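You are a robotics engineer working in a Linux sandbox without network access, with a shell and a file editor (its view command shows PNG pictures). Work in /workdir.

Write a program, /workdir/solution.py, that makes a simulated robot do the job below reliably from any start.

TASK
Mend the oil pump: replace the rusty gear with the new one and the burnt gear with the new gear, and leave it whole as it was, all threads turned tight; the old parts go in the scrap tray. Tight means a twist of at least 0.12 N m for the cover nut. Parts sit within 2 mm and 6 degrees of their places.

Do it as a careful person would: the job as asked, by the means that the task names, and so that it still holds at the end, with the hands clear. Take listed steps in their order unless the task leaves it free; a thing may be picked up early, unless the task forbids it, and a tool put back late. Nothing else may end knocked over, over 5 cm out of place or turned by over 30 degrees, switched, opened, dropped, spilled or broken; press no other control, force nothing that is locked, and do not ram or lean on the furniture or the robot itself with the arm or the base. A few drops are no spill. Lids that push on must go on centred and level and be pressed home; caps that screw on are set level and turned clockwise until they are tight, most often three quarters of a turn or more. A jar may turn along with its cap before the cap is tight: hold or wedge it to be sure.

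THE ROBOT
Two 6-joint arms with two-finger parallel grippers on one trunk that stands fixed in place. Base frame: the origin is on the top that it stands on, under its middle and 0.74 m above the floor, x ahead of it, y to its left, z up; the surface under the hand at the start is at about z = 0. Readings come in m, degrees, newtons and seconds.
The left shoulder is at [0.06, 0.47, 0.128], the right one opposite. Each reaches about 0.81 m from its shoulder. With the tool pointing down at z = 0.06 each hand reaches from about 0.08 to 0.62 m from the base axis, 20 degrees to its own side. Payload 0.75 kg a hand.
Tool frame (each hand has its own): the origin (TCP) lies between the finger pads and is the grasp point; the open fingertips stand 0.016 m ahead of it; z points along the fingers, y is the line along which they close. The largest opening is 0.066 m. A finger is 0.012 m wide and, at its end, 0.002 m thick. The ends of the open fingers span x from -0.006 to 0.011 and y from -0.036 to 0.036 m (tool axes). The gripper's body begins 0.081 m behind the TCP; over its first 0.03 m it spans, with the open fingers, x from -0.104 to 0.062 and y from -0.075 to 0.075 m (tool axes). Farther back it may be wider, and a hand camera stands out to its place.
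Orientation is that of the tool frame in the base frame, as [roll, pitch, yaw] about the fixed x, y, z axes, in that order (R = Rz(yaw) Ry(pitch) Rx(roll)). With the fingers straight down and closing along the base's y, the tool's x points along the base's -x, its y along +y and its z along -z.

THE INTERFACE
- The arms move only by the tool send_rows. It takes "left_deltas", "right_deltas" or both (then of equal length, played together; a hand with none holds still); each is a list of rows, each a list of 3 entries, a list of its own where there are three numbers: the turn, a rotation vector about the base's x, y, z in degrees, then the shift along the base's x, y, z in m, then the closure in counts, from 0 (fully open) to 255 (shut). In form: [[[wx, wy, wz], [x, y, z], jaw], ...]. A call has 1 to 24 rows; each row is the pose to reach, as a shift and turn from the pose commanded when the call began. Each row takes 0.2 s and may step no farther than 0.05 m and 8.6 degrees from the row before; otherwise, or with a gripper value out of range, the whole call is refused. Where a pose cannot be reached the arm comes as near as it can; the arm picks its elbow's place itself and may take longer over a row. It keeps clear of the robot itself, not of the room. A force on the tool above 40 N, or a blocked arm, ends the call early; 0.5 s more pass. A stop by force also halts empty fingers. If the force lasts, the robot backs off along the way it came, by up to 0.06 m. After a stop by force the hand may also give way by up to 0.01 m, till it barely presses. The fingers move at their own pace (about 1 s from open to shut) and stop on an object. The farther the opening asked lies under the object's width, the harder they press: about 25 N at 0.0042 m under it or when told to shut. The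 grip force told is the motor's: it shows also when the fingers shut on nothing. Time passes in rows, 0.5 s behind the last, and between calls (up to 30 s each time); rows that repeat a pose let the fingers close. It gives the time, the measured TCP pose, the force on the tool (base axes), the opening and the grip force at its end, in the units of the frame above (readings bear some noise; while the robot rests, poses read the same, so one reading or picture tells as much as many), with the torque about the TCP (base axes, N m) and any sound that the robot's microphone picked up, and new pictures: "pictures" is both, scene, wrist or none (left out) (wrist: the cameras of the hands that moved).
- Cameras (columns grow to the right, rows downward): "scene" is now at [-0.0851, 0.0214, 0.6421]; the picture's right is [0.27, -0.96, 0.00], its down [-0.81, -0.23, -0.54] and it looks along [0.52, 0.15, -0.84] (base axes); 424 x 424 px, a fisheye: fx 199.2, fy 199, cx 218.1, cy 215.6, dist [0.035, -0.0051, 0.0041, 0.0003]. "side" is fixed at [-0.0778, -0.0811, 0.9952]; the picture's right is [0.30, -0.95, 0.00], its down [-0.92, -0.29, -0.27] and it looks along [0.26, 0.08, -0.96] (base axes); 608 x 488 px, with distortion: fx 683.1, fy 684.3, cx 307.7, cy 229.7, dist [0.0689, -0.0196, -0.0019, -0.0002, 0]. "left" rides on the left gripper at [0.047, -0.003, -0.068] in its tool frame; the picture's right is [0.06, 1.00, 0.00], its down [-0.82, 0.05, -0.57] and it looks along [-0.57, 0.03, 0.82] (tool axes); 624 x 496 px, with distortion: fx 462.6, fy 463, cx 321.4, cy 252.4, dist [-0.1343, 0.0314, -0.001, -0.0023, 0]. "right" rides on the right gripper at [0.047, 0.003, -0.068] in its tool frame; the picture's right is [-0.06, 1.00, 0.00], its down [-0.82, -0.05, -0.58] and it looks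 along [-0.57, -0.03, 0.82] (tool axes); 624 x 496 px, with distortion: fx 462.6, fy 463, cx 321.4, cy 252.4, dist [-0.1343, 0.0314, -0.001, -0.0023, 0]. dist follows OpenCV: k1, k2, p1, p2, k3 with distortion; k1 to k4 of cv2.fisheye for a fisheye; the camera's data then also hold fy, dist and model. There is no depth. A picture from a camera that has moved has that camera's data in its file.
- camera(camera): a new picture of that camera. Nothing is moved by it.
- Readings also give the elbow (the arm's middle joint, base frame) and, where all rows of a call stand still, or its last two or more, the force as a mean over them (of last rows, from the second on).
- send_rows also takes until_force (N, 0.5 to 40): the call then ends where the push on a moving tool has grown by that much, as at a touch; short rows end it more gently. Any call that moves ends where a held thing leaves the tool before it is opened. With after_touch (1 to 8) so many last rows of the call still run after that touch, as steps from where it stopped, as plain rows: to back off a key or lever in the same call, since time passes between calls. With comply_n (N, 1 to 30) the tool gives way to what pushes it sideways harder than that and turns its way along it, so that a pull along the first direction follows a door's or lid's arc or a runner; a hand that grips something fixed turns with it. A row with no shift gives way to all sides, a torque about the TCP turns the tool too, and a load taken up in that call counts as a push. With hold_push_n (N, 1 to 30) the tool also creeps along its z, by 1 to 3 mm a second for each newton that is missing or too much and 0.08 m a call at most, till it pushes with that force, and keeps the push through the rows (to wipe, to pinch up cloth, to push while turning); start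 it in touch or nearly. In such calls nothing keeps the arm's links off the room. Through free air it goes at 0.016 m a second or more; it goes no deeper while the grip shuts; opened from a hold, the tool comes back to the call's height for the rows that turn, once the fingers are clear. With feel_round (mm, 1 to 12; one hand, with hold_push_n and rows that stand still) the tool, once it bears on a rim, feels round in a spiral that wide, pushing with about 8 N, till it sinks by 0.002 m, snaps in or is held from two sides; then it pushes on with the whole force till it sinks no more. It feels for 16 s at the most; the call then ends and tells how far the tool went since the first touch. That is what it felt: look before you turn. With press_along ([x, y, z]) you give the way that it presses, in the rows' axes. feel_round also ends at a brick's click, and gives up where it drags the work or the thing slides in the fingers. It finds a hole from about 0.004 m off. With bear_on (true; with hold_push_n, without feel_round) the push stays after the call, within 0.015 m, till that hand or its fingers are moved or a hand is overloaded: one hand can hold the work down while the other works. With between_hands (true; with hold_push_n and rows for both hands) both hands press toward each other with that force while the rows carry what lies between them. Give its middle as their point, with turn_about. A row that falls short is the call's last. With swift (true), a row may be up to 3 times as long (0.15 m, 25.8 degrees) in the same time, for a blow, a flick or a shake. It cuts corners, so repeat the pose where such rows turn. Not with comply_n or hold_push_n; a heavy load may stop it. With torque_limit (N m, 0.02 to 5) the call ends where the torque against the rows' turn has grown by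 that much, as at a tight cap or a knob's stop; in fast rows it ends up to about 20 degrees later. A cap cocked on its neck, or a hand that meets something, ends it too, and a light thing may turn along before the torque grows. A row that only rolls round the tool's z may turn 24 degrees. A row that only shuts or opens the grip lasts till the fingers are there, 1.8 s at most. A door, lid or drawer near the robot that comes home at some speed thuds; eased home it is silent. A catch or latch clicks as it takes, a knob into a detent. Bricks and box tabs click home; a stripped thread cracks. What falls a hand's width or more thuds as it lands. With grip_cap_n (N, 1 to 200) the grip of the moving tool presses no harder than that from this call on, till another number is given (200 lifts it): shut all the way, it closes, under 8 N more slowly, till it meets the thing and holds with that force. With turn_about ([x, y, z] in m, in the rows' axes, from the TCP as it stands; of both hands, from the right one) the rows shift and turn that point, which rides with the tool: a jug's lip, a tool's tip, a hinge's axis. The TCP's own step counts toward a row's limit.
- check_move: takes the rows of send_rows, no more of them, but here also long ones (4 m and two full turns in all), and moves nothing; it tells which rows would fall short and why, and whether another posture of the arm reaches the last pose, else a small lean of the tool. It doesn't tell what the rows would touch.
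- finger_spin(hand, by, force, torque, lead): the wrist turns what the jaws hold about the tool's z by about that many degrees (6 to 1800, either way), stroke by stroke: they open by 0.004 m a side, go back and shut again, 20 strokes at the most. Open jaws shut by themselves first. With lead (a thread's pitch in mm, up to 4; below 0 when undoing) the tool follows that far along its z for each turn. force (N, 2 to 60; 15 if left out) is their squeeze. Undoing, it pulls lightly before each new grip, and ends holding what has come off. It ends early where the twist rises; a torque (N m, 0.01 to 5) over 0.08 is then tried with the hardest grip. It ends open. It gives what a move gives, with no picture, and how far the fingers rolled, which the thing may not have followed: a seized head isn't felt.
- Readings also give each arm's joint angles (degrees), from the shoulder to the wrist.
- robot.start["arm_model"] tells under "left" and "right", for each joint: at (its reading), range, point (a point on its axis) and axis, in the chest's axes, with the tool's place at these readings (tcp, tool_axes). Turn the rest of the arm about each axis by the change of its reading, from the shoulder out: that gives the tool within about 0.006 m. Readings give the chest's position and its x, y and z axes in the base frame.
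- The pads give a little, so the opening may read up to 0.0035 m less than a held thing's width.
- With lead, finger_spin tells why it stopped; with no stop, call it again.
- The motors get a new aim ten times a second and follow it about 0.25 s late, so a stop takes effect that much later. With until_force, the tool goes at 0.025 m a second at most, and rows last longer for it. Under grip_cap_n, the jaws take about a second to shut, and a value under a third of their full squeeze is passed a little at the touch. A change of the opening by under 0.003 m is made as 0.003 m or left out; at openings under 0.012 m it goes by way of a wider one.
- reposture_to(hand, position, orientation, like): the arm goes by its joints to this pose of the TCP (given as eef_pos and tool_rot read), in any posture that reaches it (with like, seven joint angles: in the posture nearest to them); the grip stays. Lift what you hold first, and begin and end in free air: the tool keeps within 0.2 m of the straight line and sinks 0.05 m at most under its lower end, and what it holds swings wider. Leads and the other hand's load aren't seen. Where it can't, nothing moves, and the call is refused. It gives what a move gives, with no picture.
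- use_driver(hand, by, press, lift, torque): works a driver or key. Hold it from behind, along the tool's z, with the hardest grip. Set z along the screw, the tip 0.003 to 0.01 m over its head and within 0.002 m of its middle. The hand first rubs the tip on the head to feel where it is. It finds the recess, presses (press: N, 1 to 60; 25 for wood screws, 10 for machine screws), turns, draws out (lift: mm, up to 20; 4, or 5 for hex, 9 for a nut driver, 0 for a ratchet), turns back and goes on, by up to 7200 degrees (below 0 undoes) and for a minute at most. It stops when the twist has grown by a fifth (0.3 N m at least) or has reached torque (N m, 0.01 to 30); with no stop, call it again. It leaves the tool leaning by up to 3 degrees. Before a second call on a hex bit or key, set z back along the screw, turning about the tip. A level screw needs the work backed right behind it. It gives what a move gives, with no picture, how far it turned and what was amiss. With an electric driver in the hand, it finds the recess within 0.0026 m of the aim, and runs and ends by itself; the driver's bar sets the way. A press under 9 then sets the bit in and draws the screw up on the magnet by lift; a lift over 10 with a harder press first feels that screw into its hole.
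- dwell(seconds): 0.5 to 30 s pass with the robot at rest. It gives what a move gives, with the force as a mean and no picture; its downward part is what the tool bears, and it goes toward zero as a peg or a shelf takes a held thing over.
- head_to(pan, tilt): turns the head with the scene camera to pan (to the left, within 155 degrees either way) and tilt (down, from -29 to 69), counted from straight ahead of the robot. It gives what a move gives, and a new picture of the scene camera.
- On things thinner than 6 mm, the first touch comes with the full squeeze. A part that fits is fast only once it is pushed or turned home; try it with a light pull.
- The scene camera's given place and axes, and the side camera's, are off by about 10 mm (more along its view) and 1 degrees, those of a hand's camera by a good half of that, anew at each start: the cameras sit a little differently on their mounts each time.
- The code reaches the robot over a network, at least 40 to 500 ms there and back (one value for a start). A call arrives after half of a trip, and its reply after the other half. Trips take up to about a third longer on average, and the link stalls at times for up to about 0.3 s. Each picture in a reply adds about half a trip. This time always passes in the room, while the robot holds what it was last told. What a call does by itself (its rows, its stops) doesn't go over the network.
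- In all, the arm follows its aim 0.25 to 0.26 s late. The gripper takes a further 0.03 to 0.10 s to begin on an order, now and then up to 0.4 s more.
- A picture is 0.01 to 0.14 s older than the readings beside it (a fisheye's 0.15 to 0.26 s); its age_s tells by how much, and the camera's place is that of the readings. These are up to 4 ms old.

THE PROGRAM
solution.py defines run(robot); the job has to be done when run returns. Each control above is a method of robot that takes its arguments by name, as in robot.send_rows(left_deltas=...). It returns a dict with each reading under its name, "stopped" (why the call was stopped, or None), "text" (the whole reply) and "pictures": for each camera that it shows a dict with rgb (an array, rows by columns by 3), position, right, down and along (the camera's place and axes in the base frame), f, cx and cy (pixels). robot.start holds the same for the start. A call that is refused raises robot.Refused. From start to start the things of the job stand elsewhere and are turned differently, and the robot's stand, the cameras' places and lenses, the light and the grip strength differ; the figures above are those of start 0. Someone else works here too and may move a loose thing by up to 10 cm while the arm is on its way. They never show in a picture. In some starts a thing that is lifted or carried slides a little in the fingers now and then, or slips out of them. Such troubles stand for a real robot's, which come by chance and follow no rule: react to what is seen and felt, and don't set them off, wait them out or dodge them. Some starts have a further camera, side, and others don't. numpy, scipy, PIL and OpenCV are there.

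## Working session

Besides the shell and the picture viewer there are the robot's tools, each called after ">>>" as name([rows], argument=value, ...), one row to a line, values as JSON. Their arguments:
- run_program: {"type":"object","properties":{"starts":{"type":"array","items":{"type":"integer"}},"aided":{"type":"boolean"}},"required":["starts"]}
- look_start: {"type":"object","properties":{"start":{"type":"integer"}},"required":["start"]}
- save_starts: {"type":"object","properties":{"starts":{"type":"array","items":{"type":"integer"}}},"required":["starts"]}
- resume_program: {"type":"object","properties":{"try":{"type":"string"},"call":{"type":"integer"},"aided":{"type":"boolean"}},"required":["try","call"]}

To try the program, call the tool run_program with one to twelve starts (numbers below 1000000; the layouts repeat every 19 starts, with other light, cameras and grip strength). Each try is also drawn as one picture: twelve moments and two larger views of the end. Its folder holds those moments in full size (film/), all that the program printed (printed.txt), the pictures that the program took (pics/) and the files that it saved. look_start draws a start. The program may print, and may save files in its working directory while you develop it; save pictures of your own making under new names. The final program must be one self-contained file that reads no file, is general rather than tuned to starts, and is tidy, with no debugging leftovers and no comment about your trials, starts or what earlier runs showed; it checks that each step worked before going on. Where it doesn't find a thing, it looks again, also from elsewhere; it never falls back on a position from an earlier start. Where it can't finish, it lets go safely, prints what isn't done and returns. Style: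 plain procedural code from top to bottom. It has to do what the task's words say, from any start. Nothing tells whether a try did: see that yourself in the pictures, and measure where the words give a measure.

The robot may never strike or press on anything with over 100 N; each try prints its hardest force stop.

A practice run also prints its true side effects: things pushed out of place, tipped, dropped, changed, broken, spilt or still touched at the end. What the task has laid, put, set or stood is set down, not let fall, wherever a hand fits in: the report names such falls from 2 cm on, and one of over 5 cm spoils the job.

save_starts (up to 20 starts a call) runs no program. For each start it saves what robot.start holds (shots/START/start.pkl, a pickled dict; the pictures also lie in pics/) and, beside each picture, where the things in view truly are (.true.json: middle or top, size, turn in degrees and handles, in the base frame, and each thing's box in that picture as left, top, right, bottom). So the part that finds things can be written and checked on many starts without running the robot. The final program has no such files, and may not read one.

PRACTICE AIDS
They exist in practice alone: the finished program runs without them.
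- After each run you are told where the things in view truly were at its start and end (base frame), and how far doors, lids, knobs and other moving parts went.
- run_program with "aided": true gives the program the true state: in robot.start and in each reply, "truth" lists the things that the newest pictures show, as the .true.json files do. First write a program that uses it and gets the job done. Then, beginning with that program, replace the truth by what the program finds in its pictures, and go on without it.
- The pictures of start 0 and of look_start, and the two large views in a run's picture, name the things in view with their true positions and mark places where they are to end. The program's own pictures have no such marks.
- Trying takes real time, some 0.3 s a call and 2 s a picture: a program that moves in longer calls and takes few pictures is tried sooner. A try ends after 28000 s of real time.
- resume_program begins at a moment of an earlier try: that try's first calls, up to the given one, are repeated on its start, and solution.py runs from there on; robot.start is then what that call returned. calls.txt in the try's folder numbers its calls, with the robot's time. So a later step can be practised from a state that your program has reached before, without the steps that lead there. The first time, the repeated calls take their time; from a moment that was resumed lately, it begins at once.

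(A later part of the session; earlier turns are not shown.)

```bash
cd /workdir; ls runs/003_start2 runs/003_start2/pics; cut -c1-220 runs/003_start2/printed.txt | sed -n 1,80p; head -20 runs/003_start2/calls.txt | cut -c1-200
```

```text
runs/003_start2:
calls.txt
film
film.png
pics
printed.txt
solution.py

runs/003_start2/pics:
000_left.json
000_left.png
000_right.json
000_right.png
000_scene.json
000_scene.png
000_side.json
000_side.png
005_right.json
005_right.png
007_right.json
007_right.png
010_right.json
010_right.png
012_right.json
012_right.png
015_right.json
015_right.png
017_right.json
017_right.png
019_right.json
019_right.png
020_right.json
020_right.png
022_right.json
022_right.png
[{'name': 'new gear', 'centre': [0.267, -0.372, 0.026], 'size': [0.042, 0.041, 0.052], 'yaw': -173.0, 'tilt': 0, 'foot_top_z': [0.0, 0.052]}, {'name': 'new gear', 'centre': [0.379, -0.22, 0.026], 'size': [0.042, 0.041, 0
L t 3.0 [0.3017, 0.3485, 0.3047] [-179.4, 0.0, -179.8] F [4.4, -2.4, 2.5] M [0.0, -0.13, 0.02] gap 0.066 0.0 None
a t 5.3 [0.2053, -0.0213, 0.2584] [-179.7, 0.0, -179.9] F [-3.1, -8.3, -4.9] M [0.18, -0.04, 0.01] gap 0.066 0.1 None
t: 5.3
left_eef_pos: [0.3012, 0.3492, 0.304]
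left_tool_rot: [-179.4, -0.2, -179.8]
left_ft_force: [4.6, -2.1, 3.3]
left_moment: [0.07, -0.07, 0.03]
left_finger_gap: 0.066
left_grip_force: 0.0
left_joint angles: [26.2, -15.4, 0.0, 91.7, 0.6, 103.6, 26.5]
left_elbow: [0.04, 0.4799, 0.433]
right_eef_pos: [0.2053, -0.0213, 0.2584]
right_tool_rot: [-179.7, 0.0, -179.9]
right_ft_force: [-3.1, -8.3, -4.9]
right_moment: [0.18, -0.04, 0.01]
right_finger_gap: 0.066
right_grip_force: 0.1
right_joint angles: [72.1, 26.2, 0.0, 46.9, 0.0, 107.2, 71.9]
right_elbow: [0.117, -0.293, 0.3711]
right joints allow a turn about the tool's z of: [100.0, -240.0]
chest position: [0.0001, 0.0, 0.1281]
chest axes: [[1.0, 0.0, 0.0], [0.0, 1.0, 0.0], [0.0, 0.0, 1.0]]
head pan, tilt: [-7.5, 51.3]
b [ 0.156 -0.02   0.201] t 6.5 [0.155, -0.0179, 0.1943] [-178.8, 0.1, 179.9] F [1.3, 9.0, 2.0] M [-0.13, 0.05, 0.02] gap 0.066 0.0 None
c t 7.3 [0.1564, -0.0199, 0.2011] [-179.9, 0.2, 179.8] F [2.6, 9.8, 2.1] M [-0.19, 0.02, -0.05] gap 0.066 0.1 None
[{'name': 'new gear', 'centre': [0.267, -0.372, 0.026], 'size': [0.042, 0.041, 0.052], 'yaw': -173.0, 'tilt': 0, 'foot_top_z': [0.0, 0.052]}, {'name': 'new gear', 'centre': [0.379, -0.22, 0.026], 'size': [0.042, 0.041, 0
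b [ 0.196 -0.02   0.141] t 8.5 [0.1961, -0.0226, 0.1528] [178.4, 0.5, 180.0] F [0.5, 0.8, 1.6] M [-0.21, 0.01, -0.02] gap 0.066 0.1 None
c t 9.3 [0.1954, -0.0221, 0.1365] [-179.7, -0.3, -179.9] F [-1.3, -6.9, -1.5] M [0.15, -0.07, 0.03] gap 0.066 0.0 None
[{'name': 'new gear', 'centre': [0.267, -0.372, 0.026], 'size': [0.042, 0.041, 0.052], 'yaw': -173.0, 'tilt': 0, 'foot_top_z': [0.0, 0.052]}, {'name': 'new gear', 'centre': [0.379, -0.22, 0.026], 'size': [0.042, 0.041, 0
b [ 0.236 -0.02   0.111] t 10.4 [0.2372, -0.0197, 0.1105] [-179.9, -0.3, 179.9] F [1.0, 1.7, 1.5] M [-0.16, 0.09, -0.03] gap 0.066 0.0 None
c t 11.2 [0.2364, -0.0186, 0.1104] [179.9, -0.2, 180.0] F [1.6, 2.9, 1.4] M [-0.08, 0.11, 0.01] gap 0.066 0.1 None
[{'name': 'new gear', 'centre': [0.267, -0.372, 0.026], 'size': [0.042, 0.041, 0.052], 'yaw': -173.0, 'tilt': 0, 'foot_top_z': [0.0, 0.052]}, {'name': 'new gear', 'centre': [0.379, -0.22, 0.026], 'size': [0.042, 0.041, 0
b [ 0.236 -0.06   0.141] t 14.2 [0.2351, -0.0577, 0.1345] [178.3, -1.0, -89.9] F [3.0, 5.0, -1.6] M [0.18, -0.14, -0.04] gap 0.066 0.0 None
c t 15.0 [0.2372, -0.0619, 0.1419] [179.8, -0.1, -89.9] F [2.8, 7.7, 0.8] M [-0.12, 0.11, 0.0] gap 0.066 0.0 None
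[{'name': 'new gear', 'centre': [0.267, -0.372, 0.026], 'size': [0.042, 0.041, 0.052], 'yaw': -173.0, 'tilt': 0, 'foot_top_z': [0.0, 0.052]}, {'name': 'new gear', 'centre': [0.379, -0.22, 0.026], 'size': [0.042, 0.041, 0
b [0.236 0.02  0.141] t 19.8 [0.2342, 0.0077, 0.1467] [-179.2, 2.6, 64.7] F [-3.1, -8.7, -2.7] M [0.22, -0.01, 0.01] gap 0.066 0.1 None
c t 20.6 [0.2337, 0.0083, 0.1468] [-179.4, 2.6, 64.9] F [-3.6, -7.9, -2.9] M [0.17, -0.02, -0.02] gap 0.066 0.0 None
[{'name': 'new gear', 'centre': [0.267, -0.372, 0.026], 'size': [0.042, 0.041, 0.052], 'yaw': -173.0, 'tilt': 0, 'foot_top_z': [0.0, 0.052]}, {'name': 'new gear', 'centre': [0.379, -0.22, 0.026], 'size': [0.042, 0.041, 0
b [ 0.216 -0.04   0.141] t 21.4 [0.2333, 0.0085, 0.1463] [-179.4, 2.6, 65.0] F [-2.9, -8.4, -2.3] M [0.08, 0.01, -0.03] gap 0.066 0.1 None
c t 22.2 [0.2313, 0.0094, 0.1467] [-179.7, 2.5, 65.3] F [-4.0, -9.3, -2.4] M [0.21, 0.01, 0.01] gap 0.066 0.1 None
[{'name': 'new gear', 'centre': [0.267, -0.372, 0.026], 'size': [0.042, 0.041, 0.052], 'yaw': -173.0, 'tilt': 0, 'foot_top_z': [0.0, 0.052]}, {'name': 'new gear', 'centre': [0.379, -0.22, 0.026], 'size': [0.042, 0.041, 0
half t 24.2 [0.2308, 0.0096, 0.1467] [-179.9, 2.5, 65.5] F [-1.1, -3.8, -2.2] M [0.08, 0.03, -0.02] gap 0.033 0.0 None
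200 t 25.2 [0.2308, 0.0097, 0.1467] [-179.9, 2.5, 65.5] F [-2.1, -6.5, -0.8] M [0.14, -0.12, 0.04] gap 0.0139 0.2 None
shut t 26.3 [0.2308, 0.0098, 0.1468] [-179.9, 2.5, 65.5] F [-2.6, -6.8, -2.2] M [0.19, -0.12, -0.02] gap 0.0 23.1 None
+0 t 27.1 [0.2309, 0.0097, 0.1467] [-179.9, 2.6, 65.5] F [-3.3, -8.4, -3.0] M [0.13, -0.14, -0.04] gap 0.0 22.8 None
+0 t 27.9 [0.2309, 0.0098, 0.1467] [-179.9, 2.5, 65.5] F [-1.3, -6.6, -0.5] M [0.03, -0.08, 0.04] gap 0.0 22.3 None
+0 t 28.7 [0.231, 0.0098, 0.1467] [-179.9, 2.5, 65.5] F [-2.2, -6.0, -1.4] M [0.02, -0.05, -0.04] gap 0.0 22.6 None
+0 t 29.4 [0.232, 0.0101, 0.1468] [-179.9, 2.6, 65.5] F [-3.6, -8.3, -2.4] M [0.08, -0.07, 0.0] gap 0.0 22.0 None
+0 t 30.2 [0.2326, 0.0101, 0.1471] [-179.9, 2.5, 65.5] F [-3.6, -8.3, -2.0] M [0.17, -0.1, -0.04] gap 0.0 22.7 None
+0 t 31.0 [0.2333, 0.0101, 0.1472] [-179.9, 2.5, 65.5] F [-3.6, -8.7, -2.4] M [0.22, -0.12, 0.0] gap 0.0 22.5 None
-0 t 31.8 [0.2333, 0.0101, 0.1471] [-179.9, 2.5, 65.5] F [-2.0, -7.5, -2.8] M [0.1, -0.05, 0.01] gap 0.0 22.9 None
-0 t 32.6 [0.2333, 0.0102, 0.1471] [-179.9, 2.5, 65.5] F [-2.5, -6.1, -1.4] M [0.06, -0.11, 0.01] gap 0.0 22.6 None
-0 t 33.4 [0.2333, 0.0102, 0.147] [-179.9, 2.5, 65.5] F [-1.3, -4.1, -0.7] M [-0.01, -0.06, -0.01] gap 0.0 22.5 None
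-0 t 34.1 [0.2332, 0.0101, 0.1468] [-179.9, 2.6, 65.5] F [1.7, 3.0, 2.3] M [-0.15, 0.0, 0.04] gap 0.0 23.1 None
-0 t 34.9 [0.2332, 0.01, 0.1465] [-179.9, 2.6, 65.5] F [1.6, 3.7, 1.5] M [-0.14, 0.02, 0.0] gap 0.0 22.7 None
-0 t 35.7 [0.232, 0.0103, 0.1463] [-179.9, 2.6, 65.5] F [1.5, 4.5, 2.7] M [-0.17, -0.02, 0.02] gap 0.0 22.4 None
-0 t 36.5 [0.2305, 0.01, 0.1451] [-179.9, 2.8, 65.5] F [1.5, 4.6, 2.3] M [-0.19, 0.01, 0.01] gap 0.0 23.1 None
-0 t 37.3 [0.2303, 0.0101, 0.145] [-179.9, 2.8, 65.5] F [2.2, 4.2, 2.6] M [-0.23, 0.03, 0.03] gap 0.0 22.9 None
-0 t 38.0 [0.2289, 0.01, 0.1435] [-179.9, 3.0, 65.5] F [2.4, 6.0, 2.9] M [-0.22, 0.05, 0.0] gap 0.0 22.7 None
-0 t 39.0 [0.2277, 0.0097, 0.1417] [-179.9, 3.1, 65.5] F [2.3, 4.8, 1.1] M [-0.1, 0.01, 0.0] gap 0.0 22.9 None
+1 t 39.8 [0.2277, 0.0098, 0.1418] [-179.9, 3.1, 65.5] F [-2.1, -4.6, -2.4] M [0.07, -0.08, 0.0] gap 0.0 23.0 None
+1 t 40.6 [0.2274, 0.0111, 0.144] [-179.9, 2.8, 65.5] F [-2.4, -7.8, -3.0] M [0.17, -0.12, 0.03] gap 0.0 22.4 None
+1 t 41.4 [0.2272, 0.0116, 0.1452] [-179.9, 2.7, 65.5] F [-3.2, -8.3, -1.8] M [0.16, -0.1, 0.0] gap 0.0 22.4 None
+1 t 42.1 [0.2278, 0.0131, 0.1469] [-179.8, 2.5, 65.5] F [-2.4, -8.4, -2.0] M [0.17, -0.1, 0.01] gap 0.0 22.6 None
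+1 t 42.9 [0.2276, 0.0136, 0.1464] [-179.9, 2.5, 65.5] F [-2.9, -9.2, -2.8] M [0.16, -0.09, 0.06] gap 0.0 22.9 None
+1 t 43.7 [0.2276, 0.0155, 0.1468] [-179.8, 2.5, 65.5] F [-2.6, -9.7, -2.9] M [0.2, -0.08, 0.04] gap 0.0 22.4 None
-1 t 44.5 [0.2275, 0.0156, 0.1468] [-179.8, 2.5, 65.5] F [0.3, 0.1, 0.8] M [-0.06, -0.04, 0.02] gap 0.0 22.6 None
-1 t 45.3 [0.2273, 0.0145, 0.1452] [-179.9, 2.7, 65.5] F [2.2, 4.8, 1.6] M [-0.21, 0.03, 0.0] gap 0.0 22.5 None
-1 t 46.1 [0.2267, 0.0137, 0.143] [-179.9, 3.0, 65.5] F [2.7, 6.7, 2.7] M [-0.2, -0.01, 0.0] gap 0.0 23.0 None
-1 t 46.8 [0.2264, 0.0127, 0.1406] [-179.9, 3.3, 65.5] F [2.7, 7.2, 2.2] M [-0.16, 0.04, 0.07] gap 0.0 23.4 None
-1 t 47.6 [0.2262, 0.0119, 0.1395] [-179.9, 3.5, 65.5] F [3.4, 9.9, 1.7] M [-0.19, 0.06, -0.02] gap 0.0 22.4 None
-1 t 48.4 [0.226, 0.0112, 0.1377] [-180.0, 3.7, 65.5] F [3.9, 10.4, 1.3] M [-0.18, 0.02, 0.01] gap 0.0 22.3 None
-1 t 49.2 [0.2257, 0.0102, 0.1364] [-180.0, 3.9, 65.5] F [3.7, 11.7, 1.8] M [-0.21, 0.02, 0.0] gap 0.0 22.7 None
-1 t 50.0 [0.2255, 0.0091, 0.136] [-180.0, 3.9, 65.5] F [3.9, 11.2, 1.6] M [-0.17, 0.0, -0.03] gap 0.0 23.1 None
-1 t 50.8 [0.2258, 0.0083, 0.1364] [-180.0, 3.9, 65.5] F [4.1, 11.6, 2.7] M [-0.22, 0.06, -0.02] gap 0.0 23.2 None
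-1 t 51.7 [0.2254, 0.0076, 0.1363] [180.0, 3.8, 65.5] F [3.6, 11.3, 0.6] M [-0.2, 0.02, -0.03] gap 0.0 22.7 None
+2 t 52.5 [0.2254, 0.0076, 0.1364] [-179.9, 3.8, 65.5] F [3.7, 11.3, 0.6] M [-0.15, 0.04, -0.03] gap 0.0 22.8 None
+2 t 53.3 [0.2254, 0.0075, 0.1365] [-179.9, 3.8, 65.5] F [1.6, 6.9, 0.1] M [0.02, -0.02, -0.01] gap 0.0 22.3 None
+2 t 54.1 [0.2255, 0.0074, 0.1378] [-179.9, 3.7, 65.5] F [2.4, 9.7, 0.8] M [0.04, -0.04, -0.02] gap 0.0 22.5 None
1 3.0 s send_rows
2 5.3 s send_rows
3 6.5 s send_rows
4 7.3 s send_rows
5 8.5 s send_rows
6 9.3 s send_rows
7 10.4 s send_rows
8 11.2 s send_rows
9 14.2 s send_rows
10 15.0 s send_rows
11 19.8 s send_rows
12 20.6 s send_rows
13 21.4 s send_rows
14 22.2 s send_rows
15 23.0 s send_rows
16 24.2 s send_rows
17 25.2 s send_rows
18 26.3 s send_rows
19 27.1 s send_rows
20 27.9 s send_rows
```

View /workdir/runs/003_start2/film.png

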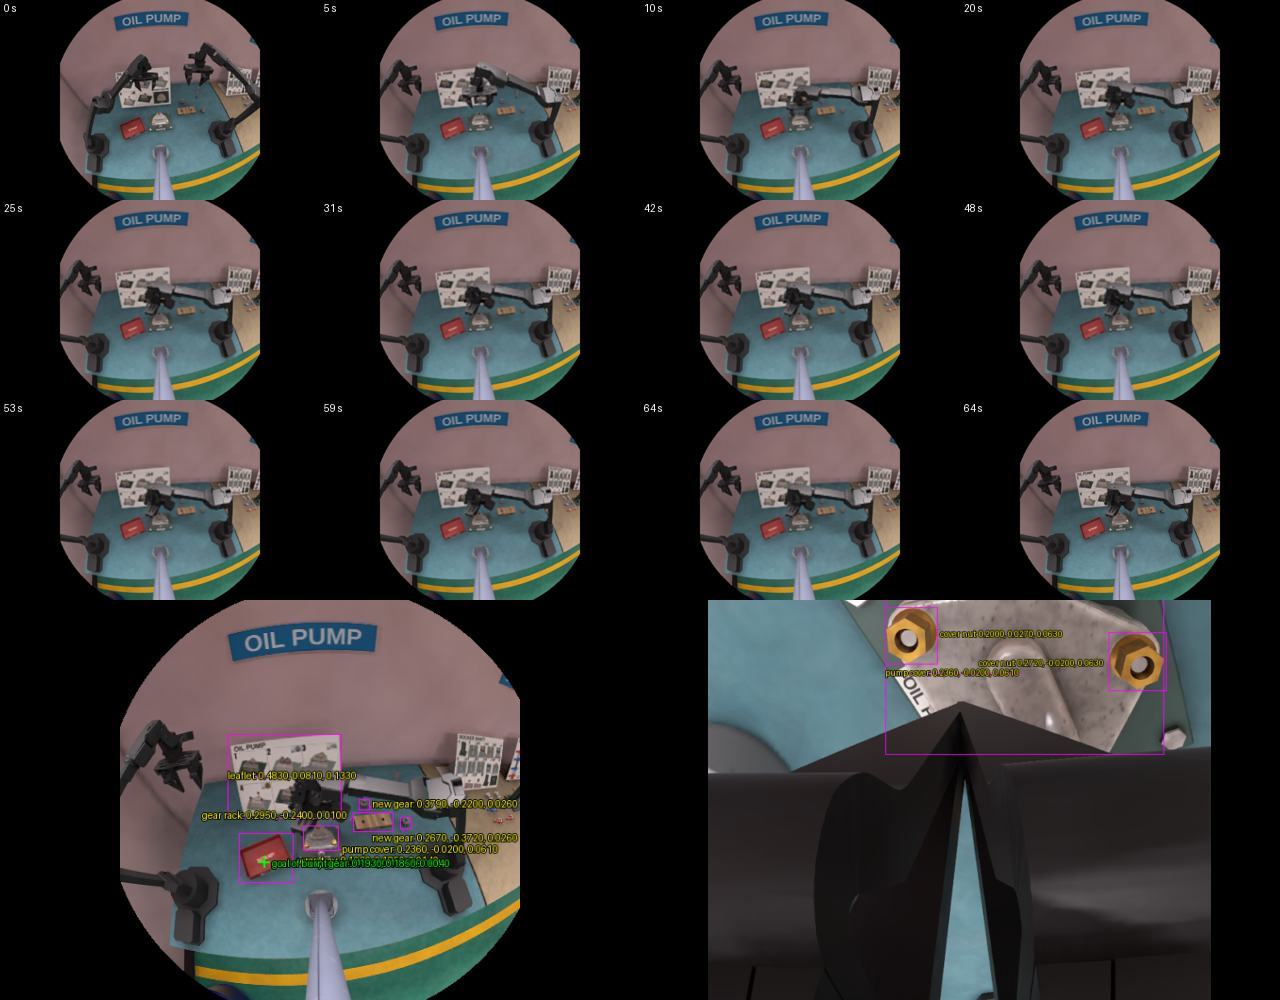

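```bash
cd /workdir; cat > tools/mont.py <<'E'
import sys,glob,os
from PIL import Image,ImageDraw
# mont.py out cols scale files...
out,cols,sc=sys.argv[1],int(sys.argv[2]),float(sys.argv[3])
fs=sys.argv[4:]
ims=[Image.open(f).convert('RGB') for f in fs]
w=int(max(i.width for i in ims)*sc);h=int(max(i.height for i in ims)*sc)
W=Image.new('RGB',(w*cols,h*((len(ims)+cols-1)//cols)))
for k,(i,f) in enumerate(zip(ims,fs)):
    j=i.resize((int(i.width*sc),int(i.height*sc)),Image.LANCZOS)
    ImageDraw.Draw(j).text((3,j.height-12),os.path.basename(f),fill=(255,255,0))
    W.paste(j,(w*(k%cols),h*(k//cols)))
W.save(out)
E
python tools/mont.py tmp/a.png 3 1 runs/003_start2/pics/0{05,07,10,12,19,20}_right.png
```

```text
(no output)
```

View /workdir/tmp/a.png

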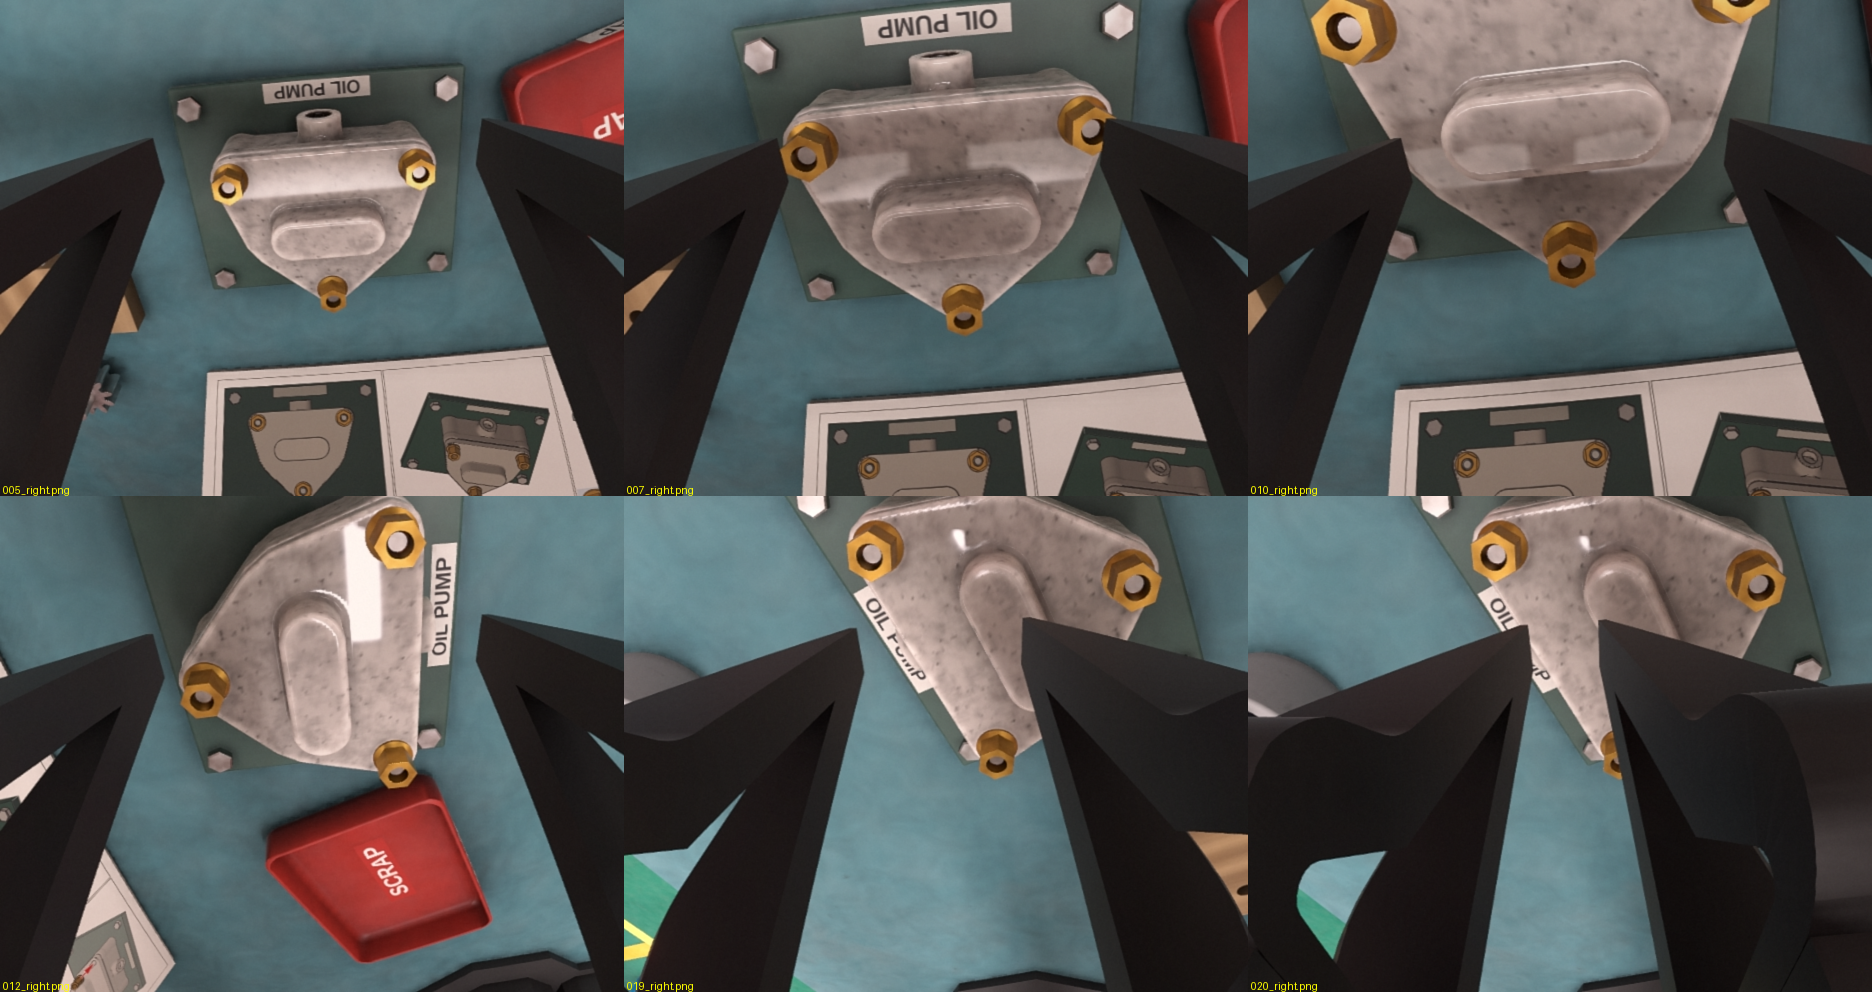

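```bash
cd /workdir; cat > tools/lib0.py <<'E'
import numpy as np, pickle, time, cv2
from scipy.spatial.transform import Rotation as Rot
DOWN=np.diag([-1.,1,-1])
J6=[0,1,3,4,5,6]
LOG=[]
def rv(w): return Rot.from_rotvec(w).as_matrix()
def lg(R): return Rot.from_matrix(R).as_rotvec()
class Kin:
    def __init__(s,start,hand):
        m=start['arm_model'][hand]
        s.q0=np.radians(m['at'])[J6]; s.pt=np.array(m['point'])[J6]+start['chest position']
        s.ax=np.array(m['axis'])[J6]; s.ax/=np.linalg.norm(s.ax,axis=1)[:,None]
        s.p=np.array(m['tcp'])+start['chest position']; s.R=Rot.from_matrix(np.array(m['tool_axes']).T).as_matrix()
        s.lim=np.radians(m['range'])[J6]
    def fk(s,q):
        R=np.eye(3);t=np.zeros(3);A=[];P=[]
        for i in range(6):
            A.append(R@s.ax[i]);P.append(R@s.pt[i]+t)
            r=rv(s.ax[i]*(q[i]-s.q0[i])); t=R@(s.pt[i]-r@s.pt[i])+t; R=R@r
        p=R@s.p+t;A=np.array(A)
        return p,R@s.R,np.vstack([np.cross(A,p-np.array(P)).T,A.T])
    def ik(s,p,R,q):
        q=np.array(q,float)
        for _ in range(50):
            p1,R1,J=s.fk(q); e=np.r_[p-p1,lg(R@R1.T)]
            if np.abs(e).max()<1e-7:break
            d=np.linalg.solve(J.T@J+1e-8*np.eye(6),J.T@e); q+=d*min(1,0.3/np.abs(d).max())
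        return q
def log(tag,d,**k):
    e={a:b for a,b in d.items() if a!='pictures'}
    e['pictures']={c:{**{a:b for a,b in p.items() if a!='rgb'},'png':cv2.imencode('.png',p['rgb'])[1]} for c,p in (d.get('pictures') or {}).items()}
    e['tag']=tag;e.update(k);LOG.append(e)
def flush(): pickle.dump(LOG,open('log.pkl','wb'))
class Arm:
    def __init__(s,robot,hand,start=None):
        s.r=robot; s.h=hand; s.last=robot.start; s.jaw=0; s.k=Kin(start or robot.start,hand)
        s.cp,s.cR=s.pose(); s.cq=s.q()
    def q(s):
        return s.k.ik(*s.pose(),np.radians(s.last[s.h+'_joint angles'])[J6])
    def pose(s,d=None):
        d=d or s.last
        return np.array(d[s.h+'_eef_pos']),Rot.from_euler('xyz',d[s.h+'_tool_rot'],degrees=True).as_matrix()
    def repost(s,p,R):
        s.last=s.r.reposture_to(hand=s.h,position=list(p),orientation=list(Rot.from_matrix(R).as_euler('xyz',degrees=True)),like=s.last[s.h+'_joint angles'])
        s.cp,s.cR=np.array(p),R; s.cq=s.k.ik(s.cp,s.cR,s.q()); log('repost',s.last,cq=s.cq)
    def send(s,poses,jaw=None,tag='',**k):
        if jaw is not None: s.jaw=jaw
        for i in range(0,len(poses),24):
            P=poses[i:i+24]; kk=dict(k)
            if i+24<len(poses): kk.pop('pictures',None)
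            rows=[[list(np.degrees(lg(R@s.cR.T))),list(p-s.cp),s.jaw] for p,R in P]
            s.last=s.r.send_rows(**{s.h+'_deltas':rows},**kk)
            s.cp,s.cR=P[-1]
        s.cq=s.k.ik(s.cp,s.cR,s.q()); log(tag,s.last,cq=s.cq,jaw=s.jaw,hand=s.h)
        return s.last
    def goto(s,p,R,step=0.03,hold=0,**k):
        p=np.array(p,float)
        w=lg(R@s.cR.T)
        n=int(max(1,np.ceil(np.linalg.norm(p-s.cp)/step),np.ceil(np.degrees(np.linalg.norm(w))/8)))
        P=[(s.cp+(p-s.cp)*(i+1)/n,rv(w*(i+1)/n)@s.cR) for i in range(n)]
        return s.send(P+[P[-1]]*hold,**k)
    def gotoq(s,q,**k): return s.goto(*s.k.fk(q)[:2],**k)
    def show(s,tag=''):
        d=s.last;h=s.h
        print(tag,'t',d['t'],d[h+'_eef_pos'],d[h+'_tool_rot'],'F',d[h+'_ft_force'],'M',d[h+'_moment'],'gap',d[h+'_finger_gap'],d[h+'_grip_force'],d['stopped'])
def yawR(a,tilt=0): return Rot.from_euler('z',a,degrees=True).as_matrix()@Rot.from_euler('y',tilt,degrees=True).as_matrix()@DOWN
def find(d,name): return [t for t in d['truth'] if t['name']==name]
E
cat tools/lib0.py > solution.py; cat >> solution.py <<'E'
def run(robot):
    log('start',robot.start)
    A=Arm(robot,'right'); L=Arm(robot,'left')
    c=np.array(find(robot.start,'pump cover')[0]['centre'])
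    L.goto([0.3,0.35,0.3],DOWN); L.show('L')
    A.goto(c+[-0.03,0,0.2],DOWN); A.show('a')
    A.repost(c+[-0.04,0,0.12],DOWN); A.show('r')
    for jaw in (60,128,170,200,0): A.goto(A.cp,A.cR,jaw=jaw,hold=2,pictures='wrist',tag='jaw')
    for yaw in (-80,-40,0,45,90,135,180):
        for back,h,tilt in ((0.06,0.11,0),(0.02,0.05,0),(0.0,0.09,15)):
            R=yawR(yaw,tilt); u=Rot.from_euler('z',yaw,degrees=True).apply([1,0,0])
            A.goto(c-u*back+[0,0,h],R,hold=1,pictures='wrist',tag='orbit')
    A.goto(c+[-0.04,0,0.1],yawR(90))
    A.goto(c+[-0.03,0,0.07],DOWN,pictures='wrist',tag='home')
    q0=A.cq.copy()
    for j in range(6):
        amp=[0.8,1.2,1.5,2,2,2][j]
        for i,a in enumerate(np.r_[np.linspace(0,1,7)[1:],np.linspace(1,-1,13)[1:],np.linspace(-1,0,7)[1:]]):
            q=q0.copy();q[j]+=np.radians(a*amp)
            A.gotoq(q,tag='j%d'%j,**({'pictures':'wrist'} if i%3==2 else {}))
    flush()
E
```

```text
(no output)
```

>>> run_program(starts=[2,5], aided=true)

```text
start 2: the program ran to its end; ended at 170 s after 175 calls; force stops 0; side effects: none; picture: runs/004_start2/film.png
truly, at the start (base frame, m): new gear middle [0.267, -0.372, 0.026], turned -173.0 degrees; new gear middle [0.379, -0.22, 0.026], turned -47.0 degrees; pump cover middle [0.236, -0.02, 0.061], turned -90.0 degrees; cover nut middle [0.2, 0.027, 0.063], turned -90.0 degrees; cover nut middle [0.2, -0.067, 0.063], turned -90.0 degrees; cover nut middle [0.272, -0.02, 0.063], turned -90.0 degrees; scrap tray top [0.193, 0.185, 0.004], turned -69.0 degrees; leaflet middle [0.483, 0.081, 0.133], turned -91.0 degrees; scrap tray middle [0.193, 0.185, 0.014], turned -69.0 degrees; gear rack middle [0.295, -0.24, 0.01], turned -90.0 degrees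; spanner middle [0.5, -0.42, 0.004], turned -30.0 degrees
truly, at the end (base frame, m): new gear middle [0.267, -0.372, 0.026], turned -173.0 degrees; new gear middle [0.379, -0.22, 0.026], turned -47.0 degrees; pump cover middle [0.236, -0.02, 0.061], turned -90.0 degrees; cover nut middle [0.2, 0.027, 0.063], turned -90.0 degrees; cover nut middle [0.2, -0.067, 0.063], turned -90.0 degrees; cover nut middle [0.272, -0.02, 0.063], turned -90.0 degrees; scrap tray top [0.193, 0.185, 0.004], turned -69.0 degrees; scrap tray middle [0.193, 0.185, 0.014], turned -69.0 degrees; gear rack middle [0.295, -0.24, 0.01], turned -90.0 degrees; leaflet middle [0.483, 0.081, 0.133], turned -91.0 degrees
L t 2.9 [0.3019, 0.3484, 0.305] [-179.6, 0.2, -179.8] F [4.1, -1.9, 2.4] M [-0.05, -0.15, 0.01] gap 0.066 0.0 None
a t 5.0 [0.2049, -0.0217, 0.2584] [-179.6, -0.1, -179.8] F [-3.2, -8.3, -5.5] M [0.16, -0.01, 0.02] gap 0.066 0.0 None
r t 6.2 [0.1978, -0.02, 0.1658] [-178.0, -0.4, -179.9] F [3.3, 9.3, 1.9] M [-0.2, -0.01, 0.01] gap 0.066 0.1 None

start 5: the program ran to its end; ended at 189 s after 175 calls; force stops 0; side effects: none; picture: runs/004_start5/film.png
truly, at the start (base frame, m): new gear middle [0.149, -0.127, 0.026], turned 156.0 degrees; new gear middle [0.472, -0.271, 0.026], turned 108.0 degrees; pump cover middle [0.236, -0.07, 0.061], turned -90.0 degrees; cover nut middle [0.2, -0.023, 0.063], turned -90.0 degrees; cover nut middle [0.2, -0.117, 0.063], turned -90.0 degrees; cover nut middle [0.272, -0.07, 0.063], turned -90.0 degrees; scrap tray top [0.176, 0.165, 0.004], turned -115.0 degrees; leaflet middle [0.472, -0.001, 0.133], turned -84.0 degrees; gear rack middle [0.295, -0.29, 0.01], turned -90.0 degrees; scrap tray middle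 [0.176, 0.165, 0.014], turned -115.0 degrees; spanner middle [0.5, -0.47, 0.004], turned -30.0 degrees
truly, at the end (base frame, m): new gear middle [0.149, -0.127, 0.026], turned 156.0 degrees; new gear middle [0.472, -0.271, 0.026], turned 108.0 degrees; pump cover middle [0.236, -0.07, 0.061], turned -90.0 degrees; cover nut middle [0.2, -0.023, 0.063], turned -90.0 degrees; cover nut middle [0.2, -0.117, 0.063], turned -90.0 degrees; cover nut middle [0.272, -0.07, 0.063], turned -90.0 degrees; scrap tray top [0.176, 0.165, 0.004], turned -115.0 degrees; gear rack middle [0.295, -0.29, 0.01], turned -90.0 degrees; leaflet middle [0.472, -0.001, 0.133], turned -84.0 degrees; scrap tray middle [0.176, 0.165, 0.014], turned -115.0 degrees
L t 2.6 [0.3023, 0.3494, 0.305] [-179.6, 0.0, -179.9] F [3.6, -1.7, 2.6] M [-0.05, -0.23, 0.04] gap 0.066 0.1 None
a t 4.9 [0.2038, -0.071, 0.2609] [-179.7, 0.1, -179.6] F [-1.7, -6.4, -4.0] M [0.11, 0.02, 0.03] gap 0.066 0.0 None
r t 6.2 [0.1976, -0.0697, 0.1697] [-178.4, -0.3, -179.8] F [2.4, 7.9, 0.8] M [-0.1, -0.03, 0.02] gap 0.066 0.1 None
```

```bash
cd /workdir; ls runs/004_start2 | head; python -c "import matplotlib" ; cat > tools/an.py <<'E'
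import sys; sys.path.insert(0,'/workdir/tools')
from lib0 import *
np.set_printoptions(precision=2,suppress=True,linewidth=200)
def load(r):
    L=pickle.load(open(f'/workdir/runs/{r}/log.pkl','rb'))
    return L
def img(e,c='right'):
    p=dict(e['pictures'][c]); p['rgb']=cv2.imdecode(p['png'],1); return p
def pose(e,h='right'): return np.array(e[h+'_eef_pos']),Rot.from_euler('xyz',e[h+'_tool_rot'],degrees=True).as_matrix()
def save(f,rgb): cv2.imwrite(f,np.ascontiguousarray(np.clip(rgb,0,255).astype(np.uint8)[...,::-1]))
E
python - <<'E'
import sys; sys.path.insert(0,'tools')
from an import *
for r in ['004_start2']:
    L=load(r);K=Kin(L[0],'right')
    for e in L[3:]:
        q=K.ik(*pose(e),np.radians(e['right_joint angles'])[J6])
        if e['tag']=='home': q0=e['cq']
        J=K.fk(q)[2]; tau=J.T@np.r_[e['right_ft_force'],e['right_moment']]
        if e['tag'][0]=='j' and e['tag']!='jaw':
            j=int(e['tag'][1])
            print(e['tag'],'%.2f %.2f'%(np.degrees(e['cq']-q0)[j],np.degrees(q-q0)[j]),'%.2f'%tau[j],end=' | ')
        else: print(e['tag'],np.degrees(e['cq']-q),tau, np.degrees(q)-np.array(e['right_joint angles'])[J6])
E
```

```text
calls.txt
film
film.png
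log.pkl
pics
printed.txt
solution.py
repost [ 0.12 -1.78 -0.12  0.2  -0.13  0.23] [-0.19 -0.33 -2.45 -0.16 -1.77 -0.01] [ 0.06  0.04 -0.04  0.04  0.04  0.01]
jaw [ 0.1  -1.63 -0.35  0.05  0.11  0.21] [-0.3   0.18 -2.   -0.2  -1.74 -0.02] [-0.02 -0.01 -0.   -0.   -0.01 -0.07]
jaw [ 0.05 -1.61 -0.4   0.17  0.08  0.05] [-0.23  0.14 -2.1  -0.07 -1.75 -0.02] [ 0.03 -0.03 -0.06 -0.02  0.03  0.09]
jaw [ 0.09 -1.58 -0.42 -0.05  0.1   0.11] [ 0.    0.54 -0.48 -0.07 -0.71  0.  ] [-0.01  0.04 -0.04 -0.    0.01  0.04]
jaw [ 0.08 -1.56 -0.38  0.04  0.08  0.08] [-0.19  0.28 -0.89 -0.06 -0.86  0.01] [ 0.    0.02 -0.08  0.    0.03  0.06]
jaw [ 0.06 -1.45 -0.5  -0.08  0.15  0.08] [ 0.19  0.37 -0.97  0.09 -1.03  0.04] [ 0.02 -0.09  0.05  0.03 -0.05 -0.03]
orbit [-0.   -0.21 -1.23 -0.11  0.59  0.38] [-0.1   1.38  2.45 -0.1   1.85  0.01] [-0.02 -0.19  0.3   0.04 -0.21  0.06]
orbit [ 0.02 -1.93  0.03 -0.08 -0.35  0.12] [-0.41  0.25 -1.78 -0.12 -1.55 -0.02] [ 0.   -0.05  0.09  0.01 -0.03 -0.03]
orbit [-0.15 -1.65 -0.17  0.47 -0.18 -0.47] [ 0.03  0.34 -1.76  0.06 -1.3  -0.03] [-0.01  0.02  0.03 -0.02 -0.03  0.02]
orbit [ 0.1  -0.58 -0.44 -0.29 -0.06 -0.12] [-0.25 -0.51 -0.48 -0.05 -0.07 -0.01] [-0.01 -0.03  0.01  0.03 -0.02 -0.03]
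orbit [-0.02 -1.96  0.19 -0.2  -0.41 -0.2 ] [ 0.27 -0.48 -2.57  0.18 -1.76  0.03] [-0.03 -0.05  0.06  0.05 -0.05 -0.  ]
orbit [ 0.08 -1.96  0.24  0.31 -0.09 -0.14] [-0.85 -0.29 -2.65 -0.08 -1.98 -0.01] [ 0.07  0.04 -0.03  0.01 -0.01  0.07]
orbit [ 0.11 -1.9  -0.6  -0.23  0.17 -0.06] [-0.09  1.21  0.09  0.04 -0.64  0.06] [ 0.04  0.04  0.01 -0.02 -0.01  0.06]
orbit [-0.02 -0.23 -0.18 -0.12 -0.16 -0.09] [ 0.21 -0.89 -0.53  0.16  0.16  0.03] [-0.01  0.02  0.03  0.07 -0.06  0.02]
orbit [ 0.02 -0.32 -0.76  0.43  0.23  0.01] [0.73 0.32 2.05 0.   1.54 0.02] [-0.06 -0.04  0.04  0.01  0.04 -0.01]
orbit [ 0.   -1.7   0.01 -0.07 -0.18 -0.38] [ 0.26  0.3  -1.94  0.21 -1.46  0.02] [-0.03 -0.09  0.07 -0.01 -0.06  0.  ]
orbit [-0.16 -0.43 -0.66 -0.06 -0.21 -0.44] [ 0.46  0.7   2.22  0.23  1.53 -0.  ] [-0.01 -0.02  0.11  0.08 -0.06  0.03]
orbit [-0.12 -0.45 -0.74  0.28  0.22 -0.21] [ 0.29  1.05  2.36 -0.08  1.6   0.  ] [ 0.04  0.08 -0.    0.01  0.06 -0.02]
orbit [-0.22 -1.74 -0.    0.14 -0.28 -0.15] [ 0.06 -0.04 -1.94  0.12 -1.29  0.07] [ 0.06 -0.06  0.08 -0.06 -0.06  0.05]
orbit [ 0.1  -0.1  -1.22  0.13 -0.04  0.17] [-0.4   0.2   1.65 -0.2   1.31 -0.05] [ 0.06 -0.02  0.08 -0.05 -0.06  0.06]
orbit [ 0.05 -0.23 -1.12 -0.17  0.45  0.08] [-0.27  0.93  2.23  0.07  1.55  0.02] [ 0.03 -0.02  0.    0.01 -0.01  0.04]
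orbit [-0.02 -1.76 -0.2   0.21 -0.09 -0.15] [ 0.04 -0.23 -2.29 -0.05 -1.6   0.02] [-0.03  0.07  0.01  0.05 -0.03 -0.04]
orbit [-0.09 -0.17 -0.25  0.23 -0.09  0.06] [ 0.14 -0.53 -0.5   0.02  0.01 -0.04] [ 0.05 -0.01  0.08  0.03 -0.04  0.06]
orbit [-0.12 -0.3  -0.93 -0.23  0.2   0.16] [-0.41  0.66  2.18  0.17  1.47 -0.01] [ 0.06 -0.03  0.09  0.05 -0.14  0.04]
orbit [-0.05 -0.26 -0.87  0.1   0.29 -0.14] [0.28 0.7  2.17 0.07 1.6  0.02] [-0.   -0.09  0.14 -0.04 -0.03  0.04]
orbit [-0.01 -1.91 -0.13  0.02 -0.24  0.11] [-0.13 -0.22 -2.39 -0.13 -1.72 -0.05] [-0.01 -0.03  0.11  0.04 -0.02  0.05]
orbit [ 0.   -1.6  -0.36 -0.43  0.22  0.29] [ 0.33 -0.35 -2.65 -0.13 -1.85  0.  ] [-0.02 -0.04  0.08 -0.05 -0.01  0.06]Traceback (most recent call last):
  File "<string>", line 1, in <module>
    import matplotlib
ModuleNotFoundError: No module named 'matplotlib'
Traceback (most recent call last):
  File "<stdin>", line 9, in <module>
IndexError: string index out of range
```

```bash
cd /workdir; python - <<'E'
import sys; sys.path.insert(0,'tools')
from an import *
for r in ['004_start2','004_start5']:
    L=load(r);K=Kin(L[0],'right')
    D={}
    for e in L[3:]:
        q=K.ik(*pose(e),np.radians(e['right_joint angles'])[J6])
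        if e['tag']=='home': q0=e['cq']
        J=K.fk(q)[2]; tau=J.T@np.r_[e['right_ft_force'],e['right_moment']]
        if e['tag'][:1]=='j' and e['tag']!='jaw':
            j=int(e['tag'][1])
            D.setdefault(j,[]).append((np.degrees(e['cq']-q0)[j],np.degrees(q-q0)[j],np.degrees(e['cq']-q)[j],tau[j]))
    for j in D:
        print('joint',j)
        for row in np.array(D[j]).T[[0,1,3]]: print(' '.join('%5.2f'%v for v in row))
E
```

```text
joint 0
 0.13  0.27  0.40  0.53  0.67  0.80  0.67  0.53  0.40  0.27  0.13  0.00 -0.13 -0.27 -0.40 -0.53 -0.67 -0.80 -0.67 -0.53 -0.40 -0.27 -0.13  0.00
 0.07  0.08  0.14  0.20  0.44  0.51  0.51  0.53  0.43  0.29  0.13  0.04 -0.07 -0.19 -0.30 -0.42 -0.46 -0.46 -0.47 -0.46 -0.46 -0.40 -0.34 -0.16
-0.08  0.40  0.35 -0.32  0.05 -0.44  0.05 -0.18  0.45 -0.70  0.00  0.32  0.00  0.06 -0.12  0.30  0.25 -0.11 -0.06  0.16 -0.27  0.02  0.09 -0.18
joint 1
 0.20  0.40  0.60  0.80  1.00  1.20  1.00  0.80  0.60  0.40  0.20 -0.00 -0.20 -0.40 -0.60 -0.80 -1.00 -1.20 -1.00 -0.80 -0.60 -0.40 -0.20 -0.00
 0.66  0.84  0.90  1.06  1.26  1.47  1.47  1.51  1.51  1.47  1.44  1.46  1.50  1.38  1.20  1.17  0.96  0.75  0.76  0.78  0.75  0.72  0.65  0.67
-0.63  0.51 -0.68 -0.62 -0.30 -0.25  0.41 -0.52  0.08 -0.01 -0.21  0.32  0.71  1.20  0.65  1.07  0.81  1.33  0.67 -0.03  0.74 -0.59 -0.26 -0.54
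joint 2
 0.25  0.50  0.75  1.00  1.25  1.50  1.25  1.00  0.75  0.50  0.25  0.00 -0.25 -0.50 -0.75 -1.00 -1.25 -1.50 -1.25 -1.00 -0.75 -0.50 -0.25  0.00
 0.48  0.49  0.84  0.89  1.47  1.59  1.50  1.54  1.30  0.85  0.71  0.45  0.27  0.13 -0.23 -0.21 -0.67 -1.03 -0.84 -0.80 -0.39 -0.10  0.27  0.27
-0.17 -0.75 -1.16 -0.26 -1.13  0.01  1.02 -0.77  1.94  2.14  1.57  2.19  1.90  1.49 -0.17  1.61  0.88  1.97 -0.35 -1.49 -0.86 -1.63 -1.28 -0.55
joint 3
 0.33  0.67  1.00  1.33  1.67  2.00  1.67  1.33  1.00  0.67  0.33  0.00 -0.33 -0.67 -1.00 -1.33 -1.67 -2.00 -1.67 -1.33 -1.00 -0.67 -0.33 -0.00
 0.04  0.49  0.59  1.10  1.52  1.61  1.61  1.39  1.20  0.97  0.55  0.23 -0.12 -0.31 -0.76 -1.08 -1.50 -1.73 -1.73 -1.76 -1.18 -0.64 -0.51  0.01
-0.24 -0.09 -0.23 -0.10 -0.14 -0.08 -0.03  0.11  0.17  0.08  0.12  0.13 -0.01  0.07  0.04  0.02 -0.22  0.09  0.18 -0.09 -0.17 -0.04  0.10 -0.09
joint 4
 0.33  0.67  1.00  1.33  1.67  2.00  1.67  1.33  1.00  0.67  0.33 -0.00 -0.33 -0.67 -1.00 -1.33 -1.67 -2.00 -1.67 -1.33 -1.00 -0.67 -0.33 -0.00
 0.03  0.73  0.71  1.16  1.54  1.54  1.51  1.35  1.09  1.11  0.31  0.32 -0.24 -0.27 -0.79 -0.81 -1.45 -1.42 -1.41 -1.28 -1.28 -0.88 -0.76 -0.37
-0.28  0.37 -0.68  0.38  0.04 -0.16 -0.06 -0.06 -0.14  1.16 -0.15  0.28 -0.29  0.57  0.13  0.78 -0.17  1.04  0.19  0.60 -0.54  0.28 -1.00 -0.34
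joint 5
 0.33  0.67  1.00  1.33  1.67  2.00  1.67  1.33  1.00  0.67  0.33 -0.00 -0.33 -0.67 -1.00 -1.33 -1.67 -2.00 -1.67 -1.33 -1.00 -0.67 -0.33  0.00
 0.03  0.35  0.50  0.80  1.32  1.52  1.52  1.43  1.07  1.07  0.63  0.23 -0.26 -0.73 -0.73 -1.11 -1.51 -1.91 -1.88 -1.36 -1.14 -1.13 -0.81 -0.31
-0.02 -0.05 -0.04 -0.02 -0.05 -0.01 -0.05 -0.02 -0.02  0.01  0.01  0.01 -0.02  0.01 -0.02  0.03  0.01  0.02  0.02 -0.02 -0.02 -0.01 -0.03 -0.01
joint 0
 0.13  0.27  0.40  0.53  0.67  0.80  0.67  0.53  0.40  0.27  0.13 -0.00 -0.13 -0.27 -0.40 -0.53 -0.67 -0.80 -0.67 -0.53 -0.40 -0.27 -0.13  0.00
 0.18  0.18  0.34  0.51  0.58  0.63  0.67  0.67  0.69  0.50  0.36  0.24  0.11 -0.27 -0.42 -0.42 -0.60 -0.76 -0.74 -0.69 -0.59 -0.53 -0.42 -0.25
 0.07 -0.03 -0.05  0.05 -0.12  0.03 -0.29 -0.18  0.16 -0.09  0.04  0.35 -0.09 -0.15  0.43 -0.24  0.37  0.08  0.13 -0.09  0.14 -0.09  0.11  0.48
joint 1
 0.20  0.40  0.60  0.80  1.00  1.20  1.00  0.80  0.60  0.40  0.20 -0.00 -0.20 -0.40 -0.60 -0.80 -1.00 -1.20 -1.00 -0.80 -0.60 -0.40 -0.20 -0.00
 0.71  0.74  1.03  1.01  1.29  1.43  1.42  1.42  1.43  1.45  1.44  1.37  1.36  1.27  1.19  1.07  0.57  0.46  0.45  0.45  0.43  0.42  0.42  0.44
-0.44 -0.80  0.08 -0.67 -0.74 -0.39 -0.14 -0.07  0.54  0.15  0.73  0.64  0.48  0.03  0.72  0.68 -0.08  0.28  0.63  0.19 -0.18 -0.12 -0.20 -0.44
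joint 2
 0.25  0.50  0.75  1.00  1.25  1.50  1.25  1.00  0.75  0.50  0.25  0.00 -0.25 -0.50 -0.75 -1.00 -1.25 -1.50 -1.25 -1.00 -0.75 -0.50 -0.25  0.00
 0.39  0.38  0.87  1.34  1.77  1.75  1.73  1.63  1.50  1.17  0.99  0.57  0.34  0.08 -0.13 -0.53 -0.72 -1.10 -0.96 -0.94 -0.72 -0.30 -0.19  0.37
-0.60  0.53 -1.54 -0.96 -0.83 -1.06  0.75  1.66  2.15  2.01  2.03  1.84  1.92  1.64  1.87  1.90  2.08  1.57 -0.97 -0.82 -1.17 -0.72 -1.64 -1.18
joint 3
 0.33  0.67  1.00  1.33  1.67  2.00  1.67  1.33  1.00  0.67  0.33  0.00 -0.33 -0.67 -1.00 -1.33 -1.67 -2.00 -1.67 -1.33 -1.00 -0.67 -0.33 -0.00
 0.01  0.63  0.73  0.96  1.28  1.87  1.67  1.54  1.31  1.02  0.65  0.32 -0.10 -0.33 -0.69 -0.89 -1.35 -1.58 -1.58 -1.38 -1.15 -0.72 -0.49 -0.39
 0.07 -0.31 -0.12 -0.11 -0.26  0.06  0.08  0.19  0.15  0.15  0.02  0.12 -0.01 -0.16  0.16 -0.15 -0.04  0.12  0.04 -0.09 -0.15  0.03 -0.04  0.10
joint 4
 0.33  0.67  1.00  1.33  1.67  2.00  1.67  1.33  1.00  0.67  0.33 -0.00 -0.33 -0.67 -1.00 -1.33 -1.67 -2.00 -1.67 -1.33 -1.00 -0.67 -0.33 -0.00
-0.14  0.52  0.53  0.86  1.18  1.45  1.58  1.56  1.30  0.51  0.52  0.53 -0.23 -0.43 -0.82 -1.09 -1.71 -1.80 -1.91 -1.69 -1.26 -0.79 -0.41 -0.10
-0.53  0.09 -0.15 -0.33 -0.43 -0.50  0.22  0.40  0.35 -0.36  0.07  0.79  0.09  0.73  0.50  0.10 -0.02  0.28 -0.20 -0.09 -0.09 -0.09  0.01  0.04
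joint 5
 0.33  0.67  1.00  1.33  1.67  2.00  1.67  1.33  1.00  0.67  0.33 -0.00 -0.33 -0.67 -1.00 -1.33 -1.67 -2.00 -1.67 -1.33 -1.00 -0.67 -0.33  0.00
-0.21 -0.03  0.73  0.90  0.90  1.73  1.73  1.52  1.32  0.88  0.89  0.16  0.16 -0.76 -0.81 -0.88 -1.27 -1.50 -1.51 -1.52 -1.01 -0.76 -0.75 -0.64
-0.00 -0.04 -0.02 -0.06  0.00  0.00 -0.03 -0.00 -0.01  0.03  0.05  0.04  0.02  0.04 -0.03  0.05 -0.05  0.02 -0.04 -0.03 -0.00  0.00 -0.03 -0.04
```

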